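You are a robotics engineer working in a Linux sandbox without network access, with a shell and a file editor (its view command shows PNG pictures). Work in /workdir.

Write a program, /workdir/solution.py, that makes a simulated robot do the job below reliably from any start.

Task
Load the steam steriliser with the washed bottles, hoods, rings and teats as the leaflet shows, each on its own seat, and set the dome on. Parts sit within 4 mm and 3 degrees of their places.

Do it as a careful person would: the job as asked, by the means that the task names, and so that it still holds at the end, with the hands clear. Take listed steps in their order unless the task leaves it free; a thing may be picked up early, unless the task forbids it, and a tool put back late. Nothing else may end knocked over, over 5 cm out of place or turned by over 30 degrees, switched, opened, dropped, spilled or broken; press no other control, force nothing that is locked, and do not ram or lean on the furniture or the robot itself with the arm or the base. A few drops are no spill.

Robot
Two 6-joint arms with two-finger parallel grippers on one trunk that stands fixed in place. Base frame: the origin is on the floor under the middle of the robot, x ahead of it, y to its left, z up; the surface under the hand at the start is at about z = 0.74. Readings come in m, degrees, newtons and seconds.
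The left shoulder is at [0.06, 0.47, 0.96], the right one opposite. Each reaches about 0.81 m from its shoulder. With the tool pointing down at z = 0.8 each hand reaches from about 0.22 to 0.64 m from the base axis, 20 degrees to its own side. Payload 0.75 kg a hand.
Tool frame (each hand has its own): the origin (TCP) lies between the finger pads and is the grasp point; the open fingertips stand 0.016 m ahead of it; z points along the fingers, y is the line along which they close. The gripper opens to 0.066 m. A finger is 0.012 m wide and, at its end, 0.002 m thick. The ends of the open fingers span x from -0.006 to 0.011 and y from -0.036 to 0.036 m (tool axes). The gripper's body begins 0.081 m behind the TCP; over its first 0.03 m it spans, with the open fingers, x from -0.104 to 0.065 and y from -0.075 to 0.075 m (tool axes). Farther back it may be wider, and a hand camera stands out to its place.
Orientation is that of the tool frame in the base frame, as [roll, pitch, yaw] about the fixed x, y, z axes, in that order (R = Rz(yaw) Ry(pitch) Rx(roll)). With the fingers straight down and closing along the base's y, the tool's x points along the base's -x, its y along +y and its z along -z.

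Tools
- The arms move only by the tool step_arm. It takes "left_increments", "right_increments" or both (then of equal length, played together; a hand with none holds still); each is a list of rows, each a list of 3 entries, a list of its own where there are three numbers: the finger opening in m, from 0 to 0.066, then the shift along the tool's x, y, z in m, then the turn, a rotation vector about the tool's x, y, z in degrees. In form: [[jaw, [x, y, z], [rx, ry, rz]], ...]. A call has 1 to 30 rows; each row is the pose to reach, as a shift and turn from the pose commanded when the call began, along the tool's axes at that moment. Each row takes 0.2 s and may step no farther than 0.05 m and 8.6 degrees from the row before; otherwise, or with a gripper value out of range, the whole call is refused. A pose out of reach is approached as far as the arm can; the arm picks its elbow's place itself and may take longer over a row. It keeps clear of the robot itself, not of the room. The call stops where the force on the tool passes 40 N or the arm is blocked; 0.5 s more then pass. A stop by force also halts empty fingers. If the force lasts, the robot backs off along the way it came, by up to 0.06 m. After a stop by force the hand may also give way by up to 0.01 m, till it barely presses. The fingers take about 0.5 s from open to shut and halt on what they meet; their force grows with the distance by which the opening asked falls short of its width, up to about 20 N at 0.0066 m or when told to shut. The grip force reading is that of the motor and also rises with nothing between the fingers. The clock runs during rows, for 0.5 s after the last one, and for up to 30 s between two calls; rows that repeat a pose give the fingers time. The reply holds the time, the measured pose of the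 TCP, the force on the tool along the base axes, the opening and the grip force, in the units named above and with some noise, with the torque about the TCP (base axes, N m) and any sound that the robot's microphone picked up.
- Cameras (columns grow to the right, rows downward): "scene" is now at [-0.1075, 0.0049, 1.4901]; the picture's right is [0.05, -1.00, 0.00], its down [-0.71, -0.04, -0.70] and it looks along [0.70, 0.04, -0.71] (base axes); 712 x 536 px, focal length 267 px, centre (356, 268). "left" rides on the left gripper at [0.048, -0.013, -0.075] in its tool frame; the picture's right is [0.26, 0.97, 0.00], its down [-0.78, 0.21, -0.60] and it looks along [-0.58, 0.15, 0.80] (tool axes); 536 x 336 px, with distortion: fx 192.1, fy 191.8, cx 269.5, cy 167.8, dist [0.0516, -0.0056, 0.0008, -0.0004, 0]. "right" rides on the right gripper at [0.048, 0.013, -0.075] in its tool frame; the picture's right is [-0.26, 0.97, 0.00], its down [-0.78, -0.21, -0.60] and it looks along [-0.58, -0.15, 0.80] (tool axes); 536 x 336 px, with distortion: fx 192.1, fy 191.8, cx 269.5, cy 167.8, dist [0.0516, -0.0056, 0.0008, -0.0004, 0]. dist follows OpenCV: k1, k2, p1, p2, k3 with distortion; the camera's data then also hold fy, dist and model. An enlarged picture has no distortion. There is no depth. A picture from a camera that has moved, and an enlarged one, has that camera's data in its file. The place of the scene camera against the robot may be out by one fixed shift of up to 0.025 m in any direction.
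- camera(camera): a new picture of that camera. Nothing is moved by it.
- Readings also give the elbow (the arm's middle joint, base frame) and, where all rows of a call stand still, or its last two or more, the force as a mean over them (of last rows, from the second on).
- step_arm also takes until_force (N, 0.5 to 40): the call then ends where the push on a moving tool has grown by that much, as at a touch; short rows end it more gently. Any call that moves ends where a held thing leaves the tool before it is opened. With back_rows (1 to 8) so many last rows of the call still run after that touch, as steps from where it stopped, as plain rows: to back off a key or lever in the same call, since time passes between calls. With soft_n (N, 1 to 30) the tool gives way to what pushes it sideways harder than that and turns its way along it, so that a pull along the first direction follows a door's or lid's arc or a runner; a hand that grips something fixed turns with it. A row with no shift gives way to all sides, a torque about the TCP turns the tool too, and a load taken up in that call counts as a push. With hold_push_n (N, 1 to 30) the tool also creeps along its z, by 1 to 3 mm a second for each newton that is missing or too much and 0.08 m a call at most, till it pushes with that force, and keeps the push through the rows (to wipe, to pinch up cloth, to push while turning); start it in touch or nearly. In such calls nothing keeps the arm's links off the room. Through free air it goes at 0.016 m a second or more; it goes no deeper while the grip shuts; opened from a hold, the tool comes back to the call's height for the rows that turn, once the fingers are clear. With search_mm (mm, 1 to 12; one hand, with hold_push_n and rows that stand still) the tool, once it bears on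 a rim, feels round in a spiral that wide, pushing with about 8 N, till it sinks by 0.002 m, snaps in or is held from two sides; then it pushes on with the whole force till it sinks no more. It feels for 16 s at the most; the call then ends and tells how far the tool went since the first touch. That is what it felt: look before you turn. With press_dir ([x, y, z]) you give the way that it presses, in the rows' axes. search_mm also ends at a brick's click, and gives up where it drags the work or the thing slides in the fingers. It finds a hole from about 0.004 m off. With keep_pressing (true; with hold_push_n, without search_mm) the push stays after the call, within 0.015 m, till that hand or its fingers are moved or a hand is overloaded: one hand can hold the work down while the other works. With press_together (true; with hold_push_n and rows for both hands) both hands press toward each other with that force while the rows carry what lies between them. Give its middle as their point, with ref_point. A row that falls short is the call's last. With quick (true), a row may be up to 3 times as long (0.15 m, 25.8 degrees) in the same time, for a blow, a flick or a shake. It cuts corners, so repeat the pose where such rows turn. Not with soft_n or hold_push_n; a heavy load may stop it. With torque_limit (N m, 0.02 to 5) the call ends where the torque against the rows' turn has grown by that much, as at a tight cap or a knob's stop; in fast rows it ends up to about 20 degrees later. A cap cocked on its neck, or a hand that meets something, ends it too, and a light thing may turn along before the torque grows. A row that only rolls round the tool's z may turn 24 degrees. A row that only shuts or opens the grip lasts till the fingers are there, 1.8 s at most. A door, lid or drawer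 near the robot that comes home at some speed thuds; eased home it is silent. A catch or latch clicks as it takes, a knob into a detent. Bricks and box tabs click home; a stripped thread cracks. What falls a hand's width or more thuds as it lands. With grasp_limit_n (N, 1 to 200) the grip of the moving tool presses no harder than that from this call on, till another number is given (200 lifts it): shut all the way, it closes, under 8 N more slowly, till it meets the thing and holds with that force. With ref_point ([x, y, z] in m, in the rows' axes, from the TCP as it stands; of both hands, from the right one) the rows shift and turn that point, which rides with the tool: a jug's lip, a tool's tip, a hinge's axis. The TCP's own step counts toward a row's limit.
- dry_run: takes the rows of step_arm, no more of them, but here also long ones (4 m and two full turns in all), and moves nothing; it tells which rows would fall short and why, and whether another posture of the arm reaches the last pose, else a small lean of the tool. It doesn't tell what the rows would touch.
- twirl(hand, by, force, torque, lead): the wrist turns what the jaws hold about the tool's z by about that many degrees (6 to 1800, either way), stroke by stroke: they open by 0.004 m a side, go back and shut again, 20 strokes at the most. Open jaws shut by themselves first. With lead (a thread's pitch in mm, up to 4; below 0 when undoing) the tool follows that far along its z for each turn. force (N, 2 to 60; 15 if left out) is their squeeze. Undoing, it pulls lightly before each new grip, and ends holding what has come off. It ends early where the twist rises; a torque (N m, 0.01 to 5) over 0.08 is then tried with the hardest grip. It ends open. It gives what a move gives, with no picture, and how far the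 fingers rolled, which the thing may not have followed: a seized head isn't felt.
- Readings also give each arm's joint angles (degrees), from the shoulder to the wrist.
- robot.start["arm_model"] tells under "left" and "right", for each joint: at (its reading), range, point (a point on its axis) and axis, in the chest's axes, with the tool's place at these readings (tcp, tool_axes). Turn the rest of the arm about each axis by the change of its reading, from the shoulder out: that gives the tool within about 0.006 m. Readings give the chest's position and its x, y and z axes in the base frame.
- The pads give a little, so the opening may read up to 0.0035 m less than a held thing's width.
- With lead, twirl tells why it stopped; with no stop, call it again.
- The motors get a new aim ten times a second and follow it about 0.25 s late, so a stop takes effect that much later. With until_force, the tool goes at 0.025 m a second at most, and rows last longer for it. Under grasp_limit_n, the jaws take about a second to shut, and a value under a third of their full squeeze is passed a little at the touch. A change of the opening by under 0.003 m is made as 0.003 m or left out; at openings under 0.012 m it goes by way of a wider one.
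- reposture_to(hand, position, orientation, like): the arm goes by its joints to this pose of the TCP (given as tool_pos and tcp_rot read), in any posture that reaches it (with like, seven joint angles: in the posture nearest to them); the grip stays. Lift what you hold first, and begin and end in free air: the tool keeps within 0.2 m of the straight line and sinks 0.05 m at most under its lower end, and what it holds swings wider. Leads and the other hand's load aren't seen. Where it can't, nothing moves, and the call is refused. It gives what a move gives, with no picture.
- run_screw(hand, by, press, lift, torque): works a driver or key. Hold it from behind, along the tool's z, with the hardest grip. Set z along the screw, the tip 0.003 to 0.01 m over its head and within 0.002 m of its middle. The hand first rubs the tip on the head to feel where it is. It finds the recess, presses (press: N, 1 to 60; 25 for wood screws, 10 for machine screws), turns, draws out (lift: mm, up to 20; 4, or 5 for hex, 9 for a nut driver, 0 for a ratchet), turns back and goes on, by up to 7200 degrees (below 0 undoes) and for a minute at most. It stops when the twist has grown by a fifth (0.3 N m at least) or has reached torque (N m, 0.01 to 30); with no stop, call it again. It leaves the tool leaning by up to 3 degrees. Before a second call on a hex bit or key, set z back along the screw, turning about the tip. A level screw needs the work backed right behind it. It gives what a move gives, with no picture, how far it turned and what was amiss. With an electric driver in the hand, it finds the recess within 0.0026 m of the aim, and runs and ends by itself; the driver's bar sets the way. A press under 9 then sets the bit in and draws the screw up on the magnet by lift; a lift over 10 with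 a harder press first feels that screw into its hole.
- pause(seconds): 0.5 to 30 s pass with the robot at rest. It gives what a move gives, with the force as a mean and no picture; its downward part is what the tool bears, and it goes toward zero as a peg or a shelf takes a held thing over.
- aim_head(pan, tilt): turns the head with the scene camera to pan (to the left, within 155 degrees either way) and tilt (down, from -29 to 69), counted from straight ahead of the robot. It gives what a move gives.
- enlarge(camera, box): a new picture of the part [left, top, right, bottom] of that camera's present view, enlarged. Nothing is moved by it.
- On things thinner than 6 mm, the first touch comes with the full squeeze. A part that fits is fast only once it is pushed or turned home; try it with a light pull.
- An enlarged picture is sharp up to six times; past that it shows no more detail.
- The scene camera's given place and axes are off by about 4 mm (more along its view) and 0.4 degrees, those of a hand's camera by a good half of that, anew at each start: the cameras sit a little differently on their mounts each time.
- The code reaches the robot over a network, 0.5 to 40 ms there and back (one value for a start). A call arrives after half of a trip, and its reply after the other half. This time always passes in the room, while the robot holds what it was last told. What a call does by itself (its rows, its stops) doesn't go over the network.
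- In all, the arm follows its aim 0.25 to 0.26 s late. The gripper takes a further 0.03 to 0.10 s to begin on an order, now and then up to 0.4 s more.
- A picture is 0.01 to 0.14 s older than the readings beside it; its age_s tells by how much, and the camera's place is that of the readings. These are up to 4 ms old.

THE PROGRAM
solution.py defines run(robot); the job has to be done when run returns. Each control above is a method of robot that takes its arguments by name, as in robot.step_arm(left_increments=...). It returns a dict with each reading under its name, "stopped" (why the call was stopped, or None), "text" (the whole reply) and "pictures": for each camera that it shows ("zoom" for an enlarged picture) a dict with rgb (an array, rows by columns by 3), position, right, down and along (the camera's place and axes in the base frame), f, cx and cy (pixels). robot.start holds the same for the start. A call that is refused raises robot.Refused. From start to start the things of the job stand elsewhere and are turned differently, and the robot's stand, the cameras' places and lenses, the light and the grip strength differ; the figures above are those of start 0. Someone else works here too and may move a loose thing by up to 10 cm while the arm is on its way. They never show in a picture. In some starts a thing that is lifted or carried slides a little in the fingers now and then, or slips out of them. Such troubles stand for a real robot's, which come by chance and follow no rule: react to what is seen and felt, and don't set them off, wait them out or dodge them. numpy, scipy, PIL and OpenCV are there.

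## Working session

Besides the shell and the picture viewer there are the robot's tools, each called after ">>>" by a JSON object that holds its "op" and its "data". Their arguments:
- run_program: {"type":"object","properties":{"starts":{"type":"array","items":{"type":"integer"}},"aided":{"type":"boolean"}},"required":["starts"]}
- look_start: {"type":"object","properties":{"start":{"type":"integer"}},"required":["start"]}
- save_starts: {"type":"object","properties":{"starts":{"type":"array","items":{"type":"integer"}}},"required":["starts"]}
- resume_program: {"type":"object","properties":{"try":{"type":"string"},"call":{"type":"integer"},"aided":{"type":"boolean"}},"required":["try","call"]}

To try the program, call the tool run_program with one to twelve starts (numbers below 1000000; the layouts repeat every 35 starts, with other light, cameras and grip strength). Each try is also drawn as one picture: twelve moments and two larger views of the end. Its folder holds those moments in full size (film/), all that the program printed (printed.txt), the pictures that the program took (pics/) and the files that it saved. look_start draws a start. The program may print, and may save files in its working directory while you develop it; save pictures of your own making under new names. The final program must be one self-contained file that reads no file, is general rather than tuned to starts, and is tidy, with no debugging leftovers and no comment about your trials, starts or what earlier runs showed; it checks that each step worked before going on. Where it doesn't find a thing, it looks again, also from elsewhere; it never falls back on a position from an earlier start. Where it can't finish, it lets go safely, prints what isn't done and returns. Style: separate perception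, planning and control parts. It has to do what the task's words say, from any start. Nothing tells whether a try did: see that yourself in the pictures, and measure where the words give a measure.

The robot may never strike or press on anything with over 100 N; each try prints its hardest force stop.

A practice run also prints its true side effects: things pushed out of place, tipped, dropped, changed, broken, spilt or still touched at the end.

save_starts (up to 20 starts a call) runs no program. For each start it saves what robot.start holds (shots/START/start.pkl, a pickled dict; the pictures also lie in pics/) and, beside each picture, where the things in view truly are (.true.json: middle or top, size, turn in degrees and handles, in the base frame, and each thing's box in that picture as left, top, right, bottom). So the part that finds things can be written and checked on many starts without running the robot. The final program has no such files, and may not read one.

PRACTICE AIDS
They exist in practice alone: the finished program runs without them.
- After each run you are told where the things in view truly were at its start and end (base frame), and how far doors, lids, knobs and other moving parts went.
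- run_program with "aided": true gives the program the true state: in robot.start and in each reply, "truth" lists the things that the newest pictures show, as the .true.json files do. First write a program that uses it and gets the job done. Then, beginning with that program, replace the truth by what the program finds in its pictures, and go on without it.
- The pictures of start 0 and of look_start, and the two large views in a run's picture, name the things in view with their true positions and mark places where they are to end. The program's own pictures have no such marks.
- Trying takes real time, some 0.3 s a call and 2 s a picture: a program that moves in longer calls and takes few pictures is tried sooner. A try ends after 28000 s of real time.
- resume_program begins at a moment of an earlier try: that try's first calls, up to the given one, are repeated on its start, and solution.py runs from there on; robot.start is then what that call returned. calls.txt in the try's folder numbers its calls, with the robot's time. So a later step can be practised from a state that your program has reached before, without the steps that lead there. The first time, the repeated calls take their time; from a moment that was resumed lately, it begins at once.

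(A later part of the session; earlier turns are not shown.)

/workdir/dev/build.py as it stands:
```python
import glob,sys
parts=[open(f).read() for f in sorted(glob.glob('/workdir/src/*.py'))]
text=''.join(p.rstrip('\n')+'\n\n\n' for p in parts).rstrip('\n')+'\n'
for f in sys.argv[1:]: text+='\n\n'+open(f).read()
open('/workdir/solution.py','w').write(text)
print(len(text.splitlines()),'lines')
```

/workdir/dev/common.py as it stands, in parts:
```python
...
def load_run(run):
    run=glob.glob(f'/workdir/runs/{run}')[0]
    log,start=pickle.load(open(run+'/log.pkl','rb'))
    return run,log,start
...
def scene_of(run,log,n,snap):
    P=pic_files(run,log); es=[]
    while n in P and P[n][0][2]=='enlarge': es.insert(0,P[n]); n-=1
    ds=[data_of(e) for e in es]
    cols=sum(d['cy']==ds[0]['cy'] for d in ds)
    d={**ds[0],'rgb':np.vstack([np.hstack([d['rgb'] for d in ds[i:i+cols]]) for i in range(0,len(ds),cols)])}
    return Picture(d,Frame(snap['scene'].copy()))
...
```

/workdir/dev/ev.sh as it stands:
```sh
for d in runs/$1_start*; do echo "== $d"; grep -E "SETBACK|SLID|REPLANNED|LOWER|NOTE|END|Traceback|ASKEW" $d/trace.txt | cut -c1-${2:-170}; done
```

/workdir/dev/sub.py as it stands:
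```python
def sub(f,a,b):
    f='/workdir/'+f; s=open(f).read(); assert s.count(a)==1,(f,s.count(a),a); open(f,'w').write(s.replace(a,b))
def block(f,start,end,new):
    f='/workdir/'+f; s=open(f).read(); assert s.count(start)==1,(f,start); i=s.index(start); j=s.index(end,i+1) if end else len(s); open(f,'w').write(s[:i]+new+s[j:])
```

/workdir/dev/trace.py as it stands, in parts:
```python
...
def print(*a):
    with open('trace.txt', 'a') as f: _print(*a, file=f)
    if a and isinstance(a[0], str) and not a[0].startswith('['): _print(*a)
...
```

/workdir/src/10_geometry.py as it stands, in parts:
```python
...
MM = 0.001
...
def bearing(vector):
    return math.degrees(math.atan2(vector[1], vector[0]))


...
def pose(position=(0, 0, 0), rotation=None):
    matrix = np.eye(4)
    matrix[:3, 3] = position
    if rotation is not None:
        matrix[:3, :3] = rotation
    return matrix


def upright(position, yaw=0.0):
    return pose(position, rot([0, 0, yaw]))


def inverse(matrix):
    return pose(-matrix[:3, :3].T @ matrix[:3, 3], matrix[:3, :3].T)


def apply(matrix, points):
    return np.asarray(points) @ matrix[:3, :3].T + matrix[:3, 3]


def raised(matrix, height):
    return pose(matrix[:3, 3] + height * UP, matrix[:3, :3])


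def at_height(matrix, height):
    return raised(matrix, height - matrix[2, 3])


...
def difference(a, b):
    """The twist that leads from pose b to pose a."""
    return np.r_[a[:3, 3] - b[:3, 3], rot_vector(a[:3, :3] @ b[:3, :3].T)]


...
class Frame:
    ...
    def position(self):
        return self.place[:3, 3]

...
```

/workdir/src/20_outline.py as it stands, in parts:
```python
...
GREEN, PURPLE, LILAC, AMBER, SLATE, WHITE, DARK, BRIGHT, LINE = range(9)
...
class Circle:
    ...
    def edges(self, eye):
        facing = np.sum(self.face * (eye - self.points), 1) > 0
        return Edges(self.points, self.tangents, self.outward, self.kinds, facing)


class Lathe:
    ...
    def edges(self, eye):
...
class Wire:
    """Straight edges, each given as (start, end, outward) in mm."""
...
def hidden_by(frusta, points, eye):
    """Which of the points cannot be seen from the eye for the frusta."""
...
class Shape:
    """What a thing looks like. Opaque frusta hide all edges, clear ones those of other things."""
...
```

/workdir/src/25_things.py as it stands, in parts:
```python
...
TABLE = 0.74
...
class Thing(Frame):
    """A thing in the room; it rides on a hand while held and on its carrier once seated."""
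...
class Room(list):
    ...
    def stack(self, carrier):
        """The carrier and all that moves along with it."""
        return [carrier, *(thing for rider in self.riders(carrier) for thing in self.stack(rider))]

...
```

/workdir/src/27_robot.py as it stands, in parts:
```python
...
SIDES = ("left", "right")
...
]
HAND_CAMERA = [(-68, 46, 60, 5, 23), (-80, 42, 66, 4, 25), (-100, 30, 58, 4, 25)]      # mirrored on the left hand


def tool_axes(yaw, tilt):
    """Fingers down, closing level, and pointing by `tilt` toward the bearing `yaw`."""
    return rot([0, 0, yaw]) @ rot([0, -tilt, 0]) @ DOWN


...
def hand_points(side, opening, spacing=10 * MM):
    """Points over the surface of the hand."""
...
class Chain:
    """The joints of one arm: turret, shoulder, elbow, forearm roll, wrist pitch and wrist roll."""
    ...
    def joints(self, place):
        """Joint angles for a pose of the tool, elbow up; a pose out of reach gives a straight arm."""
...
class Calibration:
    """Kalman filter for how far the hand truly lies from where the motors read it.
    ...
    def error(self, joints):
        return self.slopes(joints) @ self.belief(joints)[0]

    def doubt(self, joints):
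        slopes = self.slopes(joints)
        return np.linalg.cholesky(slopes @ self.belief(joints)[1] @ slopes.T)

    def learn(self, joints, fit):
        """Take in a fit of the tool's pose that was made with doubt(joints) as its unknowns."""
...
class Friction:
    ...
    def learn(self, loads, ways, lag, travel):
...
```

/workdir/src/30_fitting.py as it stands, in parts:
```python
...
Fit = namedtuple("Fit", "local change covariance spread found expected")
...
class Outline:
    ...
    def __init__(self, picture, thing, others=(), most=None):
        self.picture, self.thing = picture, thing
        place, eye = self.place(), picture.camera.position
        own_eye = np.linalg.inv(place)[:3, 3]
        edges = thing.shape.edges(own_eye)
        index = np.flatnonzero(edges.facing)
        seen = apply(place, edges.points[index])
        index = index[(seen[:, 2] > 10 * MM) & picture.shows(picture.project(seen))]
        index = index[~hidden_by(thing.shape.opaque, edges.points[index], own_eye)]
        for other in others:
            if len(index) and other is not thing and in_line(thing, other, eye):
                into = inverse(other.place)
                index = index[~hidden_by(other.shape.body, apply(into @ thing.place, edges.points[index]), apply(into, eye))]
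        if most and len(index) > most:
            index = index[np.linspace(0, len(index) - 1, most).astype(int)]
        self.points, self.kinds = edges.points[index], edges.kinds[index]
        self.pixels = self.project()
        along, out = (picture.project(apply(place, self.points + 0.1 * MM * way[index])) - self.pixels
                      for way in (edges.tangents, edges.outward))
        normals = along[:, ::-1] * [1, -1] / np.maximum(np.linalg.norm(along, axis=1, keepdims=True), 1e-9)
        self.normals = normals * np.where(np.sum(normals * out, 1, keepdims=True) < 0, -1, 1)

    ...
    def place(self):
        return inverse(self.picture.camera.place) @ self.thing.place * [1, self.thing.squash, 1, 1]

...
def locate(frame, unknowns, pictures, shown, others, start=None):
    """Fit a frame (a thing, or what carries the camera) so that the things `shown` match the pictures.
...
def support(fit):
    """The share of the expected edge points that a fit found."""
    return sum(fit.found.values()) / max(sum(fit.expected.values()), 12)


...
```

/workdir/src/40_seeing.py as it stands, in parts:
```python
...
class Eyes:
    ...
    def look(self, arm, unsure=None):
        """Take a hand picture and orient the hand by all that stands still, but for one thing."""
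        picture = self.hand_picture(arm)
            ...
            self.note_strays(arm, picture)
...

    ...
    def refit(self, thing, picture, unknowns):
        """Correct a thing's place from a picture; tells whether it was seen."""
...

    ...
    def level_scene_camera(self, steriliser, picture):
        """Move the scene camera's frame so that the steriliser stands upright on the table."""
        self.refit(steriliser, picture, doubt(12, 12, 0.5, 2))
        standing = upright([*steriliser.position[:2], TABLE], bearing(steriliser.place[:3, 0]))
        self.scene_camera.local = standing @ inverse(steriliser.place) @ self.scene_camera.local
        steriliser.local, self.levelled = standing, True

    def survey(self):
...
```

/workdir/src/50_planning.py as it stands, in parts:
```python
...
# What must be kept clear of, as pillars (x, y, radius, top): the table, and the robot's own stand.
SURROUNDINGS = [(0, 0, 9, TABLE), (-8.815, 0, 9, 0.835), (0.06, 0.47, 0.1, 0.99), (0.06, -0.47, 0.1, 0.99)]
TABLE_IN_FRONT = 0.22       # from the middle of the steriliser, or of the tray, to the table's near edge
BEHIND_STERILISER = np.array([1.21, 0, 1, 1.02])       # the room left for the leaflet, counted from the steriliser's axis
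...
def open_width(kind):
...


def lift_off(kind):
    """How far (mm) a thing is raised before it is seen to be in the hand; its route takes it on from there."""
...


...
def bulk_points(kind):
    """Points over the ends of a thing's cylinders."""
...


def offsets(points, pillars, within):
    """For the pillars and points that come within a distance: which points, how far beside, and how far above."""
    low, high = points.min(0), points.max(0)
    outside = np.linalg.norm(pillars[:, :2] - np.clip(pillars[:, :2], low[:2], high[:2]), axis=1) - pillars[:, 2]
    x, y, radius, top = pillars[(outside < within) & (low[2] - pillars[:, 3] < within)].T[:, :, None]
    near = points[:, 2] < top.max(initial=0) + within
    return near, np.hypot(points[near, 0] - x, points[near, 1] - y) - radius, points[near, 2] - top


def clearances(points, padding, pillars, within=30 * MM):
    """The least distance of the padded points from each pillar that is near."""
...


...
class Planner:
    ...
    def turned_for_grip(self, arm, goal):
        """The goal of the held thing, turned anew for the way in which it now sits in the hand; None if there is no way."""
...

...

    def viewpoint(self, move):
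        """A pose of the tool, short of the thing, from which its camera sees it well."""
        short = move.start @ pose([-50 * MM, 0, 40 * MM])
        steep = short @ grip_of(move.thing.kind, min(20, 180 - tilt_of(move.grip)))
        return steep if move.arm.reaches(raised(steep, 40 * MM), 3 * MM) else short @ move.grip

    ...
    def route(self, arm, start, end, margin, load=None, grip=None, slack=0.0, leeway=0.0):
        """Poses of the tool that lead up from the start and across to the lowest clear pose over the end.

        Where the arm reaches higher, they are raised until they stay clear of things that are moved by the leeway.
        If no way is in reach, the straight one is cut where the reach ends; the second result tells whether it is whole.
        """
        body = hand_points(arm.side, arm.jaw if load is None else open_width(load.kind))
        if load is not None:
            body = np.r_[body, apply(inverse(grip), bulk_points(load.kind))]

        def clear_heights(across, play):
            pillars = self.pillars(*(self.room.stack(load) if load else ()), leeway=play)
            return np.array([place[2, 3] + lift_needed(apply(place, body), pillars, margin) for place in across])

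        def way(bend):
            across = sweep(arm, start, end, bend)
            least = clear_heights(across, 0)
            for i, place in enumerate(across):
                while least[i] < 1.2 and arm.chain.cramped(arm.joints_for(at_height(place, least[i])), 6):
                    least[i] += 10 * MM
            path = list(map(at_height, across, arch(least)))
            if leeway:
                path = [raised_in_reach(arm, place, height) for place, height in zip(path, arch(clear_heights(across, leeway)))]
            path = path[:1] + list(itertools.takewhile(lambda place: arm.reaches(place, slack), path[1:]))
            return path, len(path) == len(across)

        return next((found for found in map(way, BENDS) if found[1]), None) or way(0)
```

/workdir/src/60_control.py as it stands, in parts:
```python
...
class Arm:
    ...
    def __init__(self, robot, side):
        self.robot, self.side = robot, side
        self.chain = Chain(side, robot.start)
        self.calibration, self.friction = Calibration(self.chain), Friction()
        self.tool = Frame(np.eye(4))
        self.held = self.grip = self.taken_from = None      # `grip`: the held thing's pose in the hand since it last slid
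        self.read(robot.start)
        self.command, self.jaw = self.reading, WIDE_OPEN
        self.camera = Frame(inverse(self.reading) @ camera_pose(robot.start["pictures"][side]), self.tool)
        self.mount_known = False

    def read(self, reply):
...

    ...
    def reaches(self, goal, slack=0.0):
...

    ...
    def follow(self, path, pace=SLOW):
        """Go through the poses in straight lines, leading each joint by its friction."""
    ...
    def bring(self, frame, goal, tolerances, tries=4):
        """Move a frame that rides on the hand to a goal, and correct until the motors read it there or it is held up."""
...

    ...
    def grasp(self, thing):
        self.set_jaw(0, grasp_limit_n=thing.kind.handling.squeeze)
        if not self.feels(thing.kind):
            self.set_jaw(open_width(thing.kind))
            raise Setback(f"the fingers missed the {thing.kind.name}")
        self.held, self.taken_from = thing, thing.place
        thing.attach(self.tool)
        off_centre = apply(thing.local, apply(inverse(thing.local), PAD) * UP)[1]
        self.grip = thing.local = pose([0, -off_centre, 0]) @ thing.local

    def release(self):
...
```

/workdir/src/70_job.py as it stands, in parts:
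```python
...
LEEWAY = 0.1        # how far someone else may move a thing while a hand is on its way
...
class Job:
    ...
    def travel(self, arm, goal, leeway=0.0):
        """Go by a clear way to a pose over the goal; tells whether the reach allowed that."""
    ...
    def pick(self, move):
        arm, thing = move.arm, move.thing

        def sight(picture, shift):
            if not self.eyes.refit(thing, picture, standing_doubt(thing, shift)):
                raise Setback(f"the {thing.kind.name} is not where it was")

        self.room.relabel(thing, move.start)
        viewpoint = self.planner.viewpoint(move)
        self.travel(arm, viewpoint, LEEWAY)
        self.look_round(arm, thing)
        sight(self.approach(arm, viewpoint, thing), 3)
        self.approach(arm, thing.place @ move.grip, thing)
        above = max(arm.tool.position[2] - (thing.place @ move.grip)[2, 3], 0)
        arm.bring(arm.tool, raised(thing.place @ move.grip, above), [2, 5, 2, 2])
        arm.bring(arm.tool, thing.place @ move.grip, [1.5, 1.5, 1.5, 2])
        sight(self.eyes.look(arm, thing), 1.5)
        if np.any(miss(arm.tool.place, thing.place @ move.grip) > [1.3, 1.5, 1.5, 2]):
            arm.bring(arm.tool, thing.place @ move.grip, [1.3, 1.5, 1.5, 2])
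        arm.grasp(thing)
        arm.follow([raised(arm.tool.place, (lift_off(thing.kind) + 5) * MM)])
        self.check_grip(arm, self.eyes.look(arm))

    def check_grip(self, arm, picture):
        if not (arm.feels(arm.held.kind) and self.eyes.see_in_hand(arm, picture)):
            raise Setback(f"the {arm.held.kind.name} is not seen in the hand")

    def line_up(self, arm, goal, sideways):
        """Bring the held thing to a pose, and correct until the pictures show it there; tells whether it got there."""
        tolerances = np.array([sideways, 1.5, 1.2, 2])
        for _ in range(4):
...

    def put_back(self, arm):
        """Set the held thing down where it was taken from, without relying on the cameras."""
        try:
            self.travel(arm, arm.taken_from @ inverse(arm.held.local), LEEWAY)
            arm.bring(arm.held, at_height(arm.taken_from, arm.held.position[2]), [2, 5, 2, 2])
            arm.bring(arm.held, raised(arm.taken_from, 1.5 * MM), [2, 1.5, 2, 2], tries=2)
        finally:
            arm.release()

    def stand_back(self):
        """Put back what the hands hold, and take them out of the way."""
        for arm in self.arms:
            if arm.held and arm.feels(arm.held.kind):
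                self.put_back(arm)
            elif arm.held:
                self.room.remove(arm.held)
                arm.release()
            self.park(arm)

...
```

```bash
cd /workdir && cp -r src old/src_ctx10a && python3 - <<'EOF'
exec(open('/workdir/dev/sub.py').read())
sub('src/27_robot.py','''HAND_CAMERA = [''','''HAND_CAMERA = [''')
sub('src/27_robot.py','''

def tool_axes(''','''# The deck on which the arms stand overhangs the table. It is described as a disc so wide that its edge is straight.
DECK_EDGE, DECK_UNDERSIDE, DECK_TOP, DECK_RADIUS = 0.18, 0.78, 0.82, 200.0
DECK = np.array([[DECK_EDGE - DECK_RADIUS, 0, DECK_UNDERSIDE, DECK_TOP, DECK_RADIUS, DECK_RADIUS, 0]])


def tool_axes(''')
sub('src/30_fitting.py','''        for other in others:
            if len(index) and''','''        index = index[~hidden_by(DECK, apply(thing.place, edges.points[index]), eye)]
        for other in others:
            if len(index) and''')
sub('src/40_seeing.py','''        """Move the scene camera's frame so that the steriliser stands upright on the table."""
        self.refit(steriliser, picture, doubt(12, 12, 0.5, 2))
        standing = upright([*steriliser.position[:2], TABLE], bearing(steriliser.place[:3, 0]))
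        self.scene_camera.local = standing @ inverse(steriliser.place) @ self.scene_camera.local
        steriliser.local, self.levelled = standing, True
''','''        """Move the scene camera's frame so that the steriliser stands upright on the table, and the deck is in its place."""
        self.refit(steriliser, picture, doubt(12, 12, 0.5, 2))
        standing = upright([*steriliser.position[:2], TABLE], bearing(steriliser.place[:3, 0]))
        self.scene_camera.local = standing @ inverse(steriliser.place) @ self.scene_camera.local
        edge = Wire([[(0, -250, 0), (0, 250, 0), (1, 0, 0)]], DARK, spacing=5)
        deck = Thing(None, pose([DECK_EDGE, 0, DECK_TOP]), shape=Shape([edge]))
        self.refit(deck, picture, doubt(12, yaw=0.6)[:, ::2])
        shift = pose([DECK_EDGE - deck.position[0], 0, 0])
        self.scene_camera.local, steriliser.local, self.levelled = shift @ self.scene_camera.local, shift @ standing, True
''')
EOF
cat > dev/d2.py <<'EOF'
exec(open('/workdir/dev/common.py').read())
for d in sorted(glob.glob('/workdir/runs/03[1-6]*')):
    if not os.path.exists(d+'/log.pkl'): continue
    run,log,start=load_run(os.path.basename(d))
    n,snap=[(e[1],e[3]) for e in log if e[0]=='state' and e[2]=='survey'][0]; p=snap['things'][0][1][:2,3]
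    pic=scene_of(run,log,n,snap)
    edge = Wire([[(0, -250, 0), (0, 250, 0), (1, 0, 0)]], DARK, spacing=5)
    deck = Thing(None, pose([DECK_EDGE, 0, DECK_TOP]), shape=Shape([edge]))
    f=locate(deck,doubt(12, yaw=0.6)[:, ::2],[pic],[deck],[])
    off=((p[0]-.376+.025)%.05-.025)*1e3
    print(os.path.basename(d)[4:],'off %.0f err %.1f sup %.2f yaw %.1f'%(off,(f.local[0,3]-.18)*1e3-off,support(f),bearing(f.local[:3,0])),end=' | ')
EOF
python3 dev/d2.py
```

```text
start82 off -10 err 3.5 sup 0.99 yaw -0.2 | start83 off -13 err 35.1 sup 0.91 yaw -0.0 | start84 off -5 err 34.6 sup 0.75 yaw -0.3 | start85 off 11 err 4.0 sup 1.00 yaw -0.2 | start86 off -2 err 3.7 sup 1.00 yaw 0.2 | start87 off 6 err 3.5 sup 1.00 yaw -0.6 | start88 off 9 err 3.8 sup 1.00 yaw -0.2 | start89 off 1 err 3.8 sup 1.00 yaw 0.1 | start126 off -7 err 35.4 sup 0.95 yaw -0.1 | start21 off 7 err 27.9 sup 0.96 yaw -0.4 | start56 off 1 err -4.4 sup 0.00 yaw -0.0 | start91 off -4 err 32.5 sup 0.94 yaw -0.1 | start105 off -4 err 15.1 sup 0.93 yaw 0.0 | start110 off 10 err 7.6 sup 0.88 yaw -0.1 | start113 off -8 err 2.7 sup 1.00 yaw -0.3 | start119 off 14 err 20.8 sup 0.69 yaw -0.4 | start124 off 19 err 5.6 sup 1.00 yaw 0.5 | start161 off -3 err 1.1 sup 0.00 yaw 0.0 | start107 off 9 err 4.4 sup 0.99 yaw -0.1 | start111 off -7 err 37.0 sup 0.69 yaw -0.0 | start196 off 1 err 27.6 sup 0.95 yaw -0.1 | start55 off -2 err 19.0 sup 0.95 yaw 0.2 | start57 off -6 err 3.5 sup 1.00 yaw -0.3 | start58 off -2 err 7.4 sup 1.00 yaw -0.1 | start59 off 11 err 2.9 sup 1.00 yaw -0.3 | start60 off -15 err 3.4 sup 1.00 yaw 0.0 | 
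```

```bash
cd /workdir && cp old/src_ctx10a/40_seeing.py src/40_seeing.py && cat > dev/d3.py <<'EOF'
exec(open('/workdir/dev/common.py').read())
rows=[]
for d in sorted(glob.glob('/workdir/runs/03[1-6]*')):
    if not os.path.exists(d+'/log.pkl'): continue
    run,log,start=load_run(os.path.basename(d))
    snap=[e[3] for e in log if e[0]=='state' and e[2]=='survey'][0]; p=snap['things'][0][1][:2,3]
    off=np.array([(p[0]-.376+.025)%.05-.025,(p[1]+.025)%.05-.025])*1e3
    calls={e[1]:e for e in log if e[0]=='call'}
    row=[off[0]]
    for side in SIDES:
        chain=Chain(side,start); cal=Calibration(chain); k=0; got=[]
        for e in log:
            if e[0]=='state' and e[2]=='orient' and calls[e[1]][3].get('camera')==side:
                tool,_,reading,_=e[3]['arms'][side]; j=chain.joints(reading)
                U=cal.doubt(j); r=difference(tool,reading)-cal.error(j)
                W=np.diag(1/np.array([.5e-3]*3+[.15]*3)**2); C=np.linalg.inv(U.T@W@U+np.eye(6))
                cal.learn(j,Fit(None,C@U.T@W@r,C,None,None,None)); k+=1
                got.append(((cal.BASE@cal.mean[:6])[0]*1e3-off[0],15*math.sqrt(cal.covariance[0,0])))
        row+=[got[min(i,len(got)-1)][0] if got else np.nan for i in ((3,10,60) if side=='left' else (3,))]
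        if side=='left': row.append(got[min(60,len(got)-1)][1])
    rows.append(row)
rows=np.array(rows); print(np.nanmean(rows,0).round(1),np.nanstd(rows,0).round(1),np.nanmax(np.abs(rows),0).round(1))
EOF
python3 dev/d3.py
```

```text
[ 0.4  1.5  1.3  1.4  1.4 -0. ] [8.5 4.2 4.5 4.9 0.2 4. ] [18.8  8.4  8.9  8.9  1.6  8.1]
```

```bash
cd /workdir && python3 - <<'EOF'
exec(open('/workdir/dev/sub.py').read())
sub('src/50_planning.py','''SURROUNDINGS = [(0, 0, 9, TABLE), (-8.815, 0, 9, 0.835), (0.06, 0.47, 0.1, 0.99), (0.06, -0.47, 0.1, 0.99)]
''','''SURROUNDINGS = [(0, 0, 9, TABLE), (DECK_EDGE - DECK_RADIUS, 0, DECK_RADIUS + 5 * MM, DECK_TOP + 15 * MM),
                (0.06, 0.47, 0.1, 0.99), (0.06, -0.47, 0.1, 0.99)]
HOVER = 8 * MM              # the height at which a thing is drawn out from under the deck
''')
sub('src/50_planning.py','''def offsets(points, pillars, within):''','''def loaded_hand_points(arm, load, grip):
    return np.r_[hand_points(arm.side, open_width(load.kind)), apply(inverse(grip), bulk_points(load.kind))]


def offsets(points, pillars, within):''')
sub('src/50_planning.py','''        body = hand_points(arm.side, arm.jaw if load is None else open_width(load.kind))
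        if load is not None:
            body = np.r_[body, apply(inverse(grip), bulk_points(load.kind))]
''','''        body = hand_points(arm.side, arm.jaw) if load is None else loaded_hand_points(arm, load, grip)
''')
sub('src/50_planning.py','''    def viewpoint(self, move):''','''    def way_out(self, arm):
        """The level shift that draws a thing just gripped from under the deck, if it may reach under that."""
        thing, hovering = arm.held, raised(arm.tool.place, HOVER)
        body, pillars = loaded_hand_points(arm, thing, inverse(thing.local)), self.pillars(*self.room.stack(thing))
        depth = max(DECK_EDGE + 30 * MM + thing.kind.radius - thing.position[0], 0)

        def merit(shift):
            gaps = clearances(apply(shift @ hovering, body), np.zeros(len(body)), pillars, 0.75 * HOVER)
            return arm.reaches(shift @ hovering), gaps.min()

        return max((pose([depth, slope * depth, 0]) for slope in (0, -0.5, 0.5, -1, 1, -2, 2)), key=merit)

    def viewpoint(self, move):''')
sub('src/60_control.py','''        self.held = self.grip = self.taken_from = None      # `grip`: the held thing's pose in the hand since it last slid
''','''        # What it holds, where that stood, and its pose in the hand: at first, and since it last slid.
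        self.held = self.taken_from = self.first_grip = self.grip = None
''')
sub('src/60_control.py','''        self.grip = thing.local = pose([0, -off_centre, 0]) @ thing.local
''','''        self.first_grip = self.grip = thing.local = pose([0, -off_centre, 0]) @ thing.local
''')
sub('src/70_job.py','''        arm.grasp(thing)
        arm.follow([raised(arm.tool.place, (lift_off(thing.kind) + 5) * MM)])
        self.check_grip(arm, self.eyes.look(arm))
''','''        arm.grasp(thing)
        self.lift(arm)

    def lift(self, arm):
        """Raise the thing just gripped, by way of a place that is open to above."""
        start, way_out = arm.tool.place, self.planner.way_out(arm)
        arm.taken_from = way_out @ arm.taken_from
        hovering = raised(start, HOVER)
        arm.follow([hovering, way_out @ hovering, way_out @ raised(start, (lift_off(arm.held.kind) + 5) * MM)])
        self.check_grip(arm, self.eyes.look(arm))
''')
block('src/70_job.py','''    def put_back(self, arm):''','''    def stand_back(self):''','''    def put_back(self, arm):
        """Set the held thing down where it was taken from, without relying on the cameras.

        If it has tipped so far that the hand cannot hold it upright there, the ground turns it back in the fingers.
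        """
        place = self.planner.turned_for_grip(arm, arm.taken_from)
        goal = arm.taken_from @ inverse(arm.first_grip) if place is None else place @ inverse(arm.held.local)
        try:
            self.travel(arm, goal, LEEWAY)
            arm.bring(arm.tool, at_height(goal, arm.tool.position[2]), [2, 5, 2, 2])
            arm.bring(arm.tool, raised(goal, 1.5 * MM), [2, 1.5, 2, 2], tries=2)
        finally:
            arm.release()

''')
EOF
sed -n '/def put_back/,/def search/p' src/70_job.py; awk 'length>128{print FILENAME": "FNR": "length}' src/*.py; cat dev/p3.py | head -50
```

```text
    def put_back(self, arm):
        """Set the held thing down where it was taken from, without relying on the cameras.

        If it has tipped so far that the hand cannot hold it upright there, the ground turns it back in the fingers.
        """
        place = self.planner.turned_for_grip(arm, arm.taken_from)
        goal = arm.taken_from @ inverse(arm.first_grip) if place is None else place @ inverse(arm.held.local)
        try:
            self.travel(arm, goal, LEEWAY)
            arm.bring(arm.tool, at_height(goal, arm.tool.position[2]), [2, 5, 2, 2])
            arm.bring(arm.tool, raised(goal, 1.5 * MM), [2, 1.5, 2, 2], tries=2)
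        finally:
            arm.release()

    def stand_back(self):
        """Put back what the hands hold, and take them out of the way."""
        for arm in self.arms:
            if arm.held and arm.feels(arm.held.kind):
                self.put_back(arm)
            elif arm.held:
                self.room.remove(arm.held)
                arm.release()
            self.park(arm)

    def search(self, kind):
# offline plan on a synthetic room with the steriliser at x,y
exec(open('/workdir/dev/common.py').read())
class R: pass
R.start=pickle.load(open('/workdir/shots/21/start.pkl','rb'))
def make_room(sx,sy,dome=(0.11,-0.365)):
    room=Room()
    def add(k,dx,dy,z=0): room.append(Thing(k,upright([sx+dx,sy+dy,TABLE+z])))
    add(STERILISER,0,0); add(TRAY,0.005,0.305); add(DOME,*dome); add(RACK,-0.08,-0.235)
    for k,dx in ((RING,-0.039),(TEAT,-0.107),(BOTTLE,0.117),(HOOD,0.035)):
        for dy in (0.194,0.268,0.342,0.416): add(k,dx,dy,0.004)
    return room
def plan(sx,sy,verbose=True):
    room=make_room(sx,sy); arms=[Arm(R,s) for s in SIDES]; P=Planner(arms,room); out=[]
    while room.undone():
        kind=room.undone()[0][0]; t0=time.time(); seat=P.next_seat(kind)[0]
        m=P.next_move(room.loose(kind),seat)
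        if m is None:
            out.append(kind.name[:2].upper()+'!')
            if verbose: print('NONE',kind.name,seat[:2,3])
            t=room.loose(kind)[0]; t.local=seat; room.settle(t); continue
        hand=hand_points(m.arm.side,open_width(kind))
        cl=[clearances(apply(p@m.grip,hand),np.zeros(len(hand)),P.pillars(m.thing)).min()*1000 for p in (m.start,m.goal)]
        out.append('%s%s%.0f'%(kind.name[:2],m.arm.side[0].upper(),180-tilt_of(m.grip)))
        if verbose: print('  ',kind.name,m.arm.side,'cost %.2f tilt %.0f'%(m.cost,180-tilt_of(m.grip)),'yaws %.0f %.0f'%(bearing(m.start[:3,0]),bearing(m.goal[:3,0])),'clear',np.round(cl,1),'stretch %.3f %.3f'%tuple(m.arm.chain.stretch(p@m.grip) for p in (m.start,m.goal)),'t %.1f'%(time.time()-t0), m.start[:2,3], m.goal[:2,3])
        m.thing.local=m.goal; room.settle(m.thing)
    print(sx,sy,' '.join(out),flush=True)
if __name__=='__main__' and len(sys.argv)>1:
    for a in sys.argv[1:]: plan(*map(float,a.split(',')),verbose=len(sys.argv)==2)
```

```bash
cd /workdir && (python3 dev/p3.py 0.376,0.05 0.356,0.15 0.376,0.1 0.396,0.17 > /tmp/a.txt & python3 dev/p3.py 0.526,0.05 0.476,0.15 0.526,0.1 > /tmp/b.txt; wait); cat /tmp/a.txt /tmp/b.txt; python3 dev/build.py dev/hooks.py dev/trace.py
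```

```text
0.376 0.05 hoL56 hoL20 hoL37 hoL44 boL20 boL20 boL20 boL20 raR30 riL10 riL20 riL10 riL10 teL20 teL0 teL0 teL0 doR44
0.356 0.15 hoL20 hoL20 hoL30 hoL37 boL10 boL20 boL20 boL20 raL20 riL0 riL0 riL10 riL10 teL0 teL0 teL10 teL10 doR20 doL30
0.376 0.1 hoL10 hoL20 hoL37 hoL37 boL10 boL20 boL20 boL20 raL30 riL0 riL0 riL10 riL0 teL0 teL0 teL0 teL0 doR56
0.396 0.17 hoL20 hoL30 hoL30 hoL37 boL10 boL0 boL20 boL20 raL20 riL0 riL0 riL0 riL10 teL0 teL0 teL0 teL0 doR20 doL30
0.526 0.05 hoL56 hoL50 hoL30 hoL30 boL44 boL37 boL37 boL30 raR20 raL44 riL50 riL50 riL10 riL20 teL37 teL30 teL20 teL10 doR30 doL56
0.476 0.15 hoL56 hoL20 hoL30 hoL30 boL20 boL20 boL20 boL20 raL30 riL10 riL10 riL0 riL10 teL30 teL10 teL0 teL0 doR30 doL30
0.526 0.1 hoL56 hoL50 hoL30 hoL30 boL30 boL30 boL30 boL20 raR20 raL37 riL44 riL44 riL10 riL10 teL30 teL20 teL20 teL0 doR30 doL50
1956 lines
```

>>> {"op": "run_program", "data": {"starts": [57,92]}}

```text
start 57: the program ran to its end; ended at 880 s after 666 calls; force stops 0; side effects: none; picture: runs/037_start57/film.png
truly, at the start (base frame, m): steam steriliser middle [0.376, 0.1, 0.832], turned -90.0 degrees; purple washed hood middle [0.411, 0.517, 0.767], turned -88.0 degrees; purple washed ring middle [0.337, 0.514, 0.754], turned -88.0 degrees; purple washed bottle middle [0.496, 0.446, 0.79], turned 92.0 degrees; amber teat middle [0.269, 0.511, 0.765], turned -88.0 degrees; purple washed hood middle [0.414, 0.443, 0.767], turned -88.0 degrees; purple washed ring middle [0.34, 0.44, 0.754], turned -88.0 degrees; amber teat middle [0.272, 0.437, 0.765], turned -88.0 degrees; purple washed bottle middle [0.493, 0.52, 0.79], turned 92.0 degrees; purple washed bottle middle [0.499, 0.372, 0.79], turned 92.0 degrees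; purple washed hood middle [0.417, 0.369, 0.767], turned -88.0 degrees; purple washed ring middle [0.343, 0.366, 0.754], turned -88.0 degrees; upper rack middle [0.296, -0.135, 0.762], turned -90.0 degrees; amber teat middle [0.275, 0.363, 0.765], turned -88.0 degrees; purple washed bottle middle [0.501, 0.298, 0.79], turned 92.0 degrees; purple washed hood middle [0.419, 0.295, 0.767], turned -88.0 degrees
truly, at the end (base frame, m): steam steriliser middle [0.376, 0.1, 0.832], turned -90.0 degrees; purple washed hood middle [0.377, 0.17, 0.823], turned -153.0 degrees; purple washed ring middle [0.376, 0.163, 0.912], turned -110.0 degrees; amber teat middle [0.33, 0.146, 0.925], turned 122.0 degrees; purple washed hood middle [0.305, 0.1, 0.823], turned -123.0 degrees; purple washed ring middle [0.376, 0.037, 0.912], turned -79.0 degrees; amber teat middle [0.422, 0.054, 0.925], turned -48.0 degrees; purple washed bottle middle [0.325, 0.051, 0.846], turned 127.0 degrees; purple washed bottle middle [0.326, 0.151, 0.846], turned 66.0 degrees; purple washed ring middle [0.439, 0.099, 0.912], turned -99.0 degrees; upper rack middle [0.376, 0.1, 0.921], turned -90.0 degrees; amber teat middle [0.329, 0.054, 0.925], turned -114.0 degrees; purple washed hood middle [0.376, 0.029, 0.823], turned -63.0 degrees; steriliser dome middle [0.375, 0.1, 0.893], turned -75.0 degrees; purple washed ring middle [0.313, 0.1, 0.912], turned -23.0 degrees; amber teat middle [0.421, 0.146, 0.925], turned -109.0 degrees
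Setback: a loose thing is not seen where it was, and may be in the way.
Setback: a loose thing is not seen where it was, and may be in the way.
The steriliser is loaded and its dome is on.
END [666 880s] real 1074

start 92: the program ran to its end; ended at 806 s after 624 calls; force stops 0; side effects: none; picture: runs/037_start92/film.png
truly, at the start (base frame, m): steam steriliser middle [0.376, 0.1, 0.832], turned -90.0 degrees; purple washed hood middle [0.411, 0.517, 0.767], turned -88.0 degrees; purple washed ring middle [0.337, 0.514, 0.754], turned -88.0 degrees; purple washed bottle middle [0.496, 0.446, 0.79], turned 92.0 degrees; amber teat middle [0.269, 0.511, 0.765], turned -88.0 degrees; purple washed hood middle [0.414, 0.443, 0.767], turned -88.0 degrees; purple washed ring middle [0.34, 0.44, 0.754], turned -88.0 degrees; amber teat middle [0.272, 0.437, 0.765], turned -88.0 degrees; purple washed bottle middle [0.493, 0.52, 0.79], turned 92.0 degrees; purple washed bottle middle [0.499, 0.372, 0.79], turned 92.0 degrees; purple washed hood middle [0.417, 0.369, 0.767], turned -88.0 degrees; purple washed ring middle [0.343, 0.366, 0.754], turned -88.0 degrees; upper rack middle [0.296, -0.135, 0.762], turned -90.0 degrees; amber teat middle [0.275, 0.363, 0.765], turned -88.0 degrees; purple washed bottle middle [0.501, 0.298, 0.79], turned 92.0 degrees; purple washed hood middle [0.419, 0.295, 0.767], turned -88.0 degrees
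truly, at the end (base frame, m): steam steriliser middle [0.376, 0.1, 0.832], turned -90.0 degrees; purple washed hood middle [0.376, 0.028, 0.823], turned 22.0 degrees; purple washed ring middle [0.313, 0.101, 0.912], turned -158.0 degrees; amber teat middle [0.329, 0.147, 0.925], turned 122.0 degrees; purple washed ring middle [0.375, 0.038, 0.912], turned -78.0 degrees; amber teat middle [0.422, 0.054, 0.925], turned -48.0 degrees; purple washed bottle middle [0.324, 0.049, 0.846], turned 128.0 degrees; purple washed bottle middle [0.324, 0.151, 0.846], turned 67.0 degrees; purple washed hood middle [0.306, 0.1, 0.823], turned -43.0 degrees; purple washed ring middle [0.438, 0.1, 0.912], turned -99.0 degrees; upper rack middle [0.376, 0.1, 0.921], turned -90.0 degrees; amber teat middle [0.33, 0.054, 0.925], turned -113.0 degrees; purple washed hood middle [0.377, 0.171, 0.823], turned -122.0 degrees; steriliser dome middle [0.376, 0.099, 0.893], turned -60.0 degrees; purple washed ring middle [0.377, 0.164, 0.912], turned -3.0 degrees; amber teat middle [0.421, 0.147, 0.925], turned -108.0 degrees
The steriliser is loaded and its dome is on.
END [624 806s] real 1015
```

```bash
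cd /workdir && bash dev/ev.sh 037 150; grep -E "PICK rack" runs/037_*/trace.txt; awk '/PICK rack/{f++} f==2' runs/037_start57/trace.txt | grep -v LOCK | head -18 | cut -c1-170; grep -B3 "SETBACK" runs/037_start57/trace.txt | grep PICK; bash dev/ev.sh 036 130 | grep -v "start57" | grep -vE "rack is not"
```

```text
== runs/037_start57
[18 40s] SETBACK a loose thing is not seen where it was, and may be in the way
[50 86s]   inhand hood True SLID sup 0.57 chi 1.0 (-0.7 -0.0 0.1 0.2 -0.1 -0.0) sup 0.78 chi 0.4 (-0.5 0.0 0.4 0.1 2.8 -0.0) n 40 sq 1.000
[62 104s] SETBACK a loose thing is not seen where it was, and may be in the way
END [666 880s] real 1074
== runs/037_start92
[30 58s]   inhand hood True SLID sup 0.39 chi 0.6 (-0.0 0.3 0.2 -0.1 0.2 0.0) sup 0.55 chi 0.5 (0.4 0.2 0.4 -0.5 3.7 0.1) n 38 sq 1.000
END [624 806s] real 1015
runs/037_start57/trace.txt:[301 423s] PICK rack left tilt 30 yaws -90 -90 (0.289 -0.142 0.740) -> (0.371 0.093 0.898)
runs/037_start92/trace.txt:[270 369s] PICK rack left tilt 30 yaws -90 -90 (0.292 -0.135 0.740) -> (0.373 0.100 0.898)
== runs/036_start107
END [629 803s] real 1031
== runs/036_start111
[78 132s] SETBACK a loose thing is not seen where it was, and may be in the way
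END [757 939s] real 1187
== runs/036_start196
END [677 845s] real 1062
== runs/036_start55
END [619 802s] real 1023
[284 395s] SETBACK a loose thing is not seen where it was, and may be in the way
[294 405s] SURVEY 19 ste 0.79/0.79 0.1|tra 0.89/0.86 0.0|dom 0.96/0.96 0.0|rac 0.02/0.11 9.5 ASKEW (9.5 2.2 11.8 1.2)|GONE|rin 0.9
[388 543s]   inhand rack True SLID sup 0.82 chi 4.8 (-2.8 -0.4 0.3 0.5 -5.0 -0.7) sup 0.83 chi 0.6 (-2.8 -0.3 0.3 0.5 -5.1 -0.7) n
[393 554s]   inhand rack True SLID sup 0.05 chi 1.6 (-0.4 1.3 -0.2 -1.2 0.2 -0.1) sup 0.76 chi 3.0 (-16.0 0.1 -3.3 -0.1 -26.9 0.3)
[393 554s] SETBACK the rack does not go to its place in this grip
END [416 596s] real 788
== runs/036_start58
[341 456s] SETBACK a loose thing is not seen where it was, and may be in the way
END [640 816s] real 1066
== runs/036_start59
END [640 827s] real 1054
== runs/036_start60
[79 129s] SETBACK a loose thing is not seen where it was, and may be in the way
END [656 830s] real 1062
```

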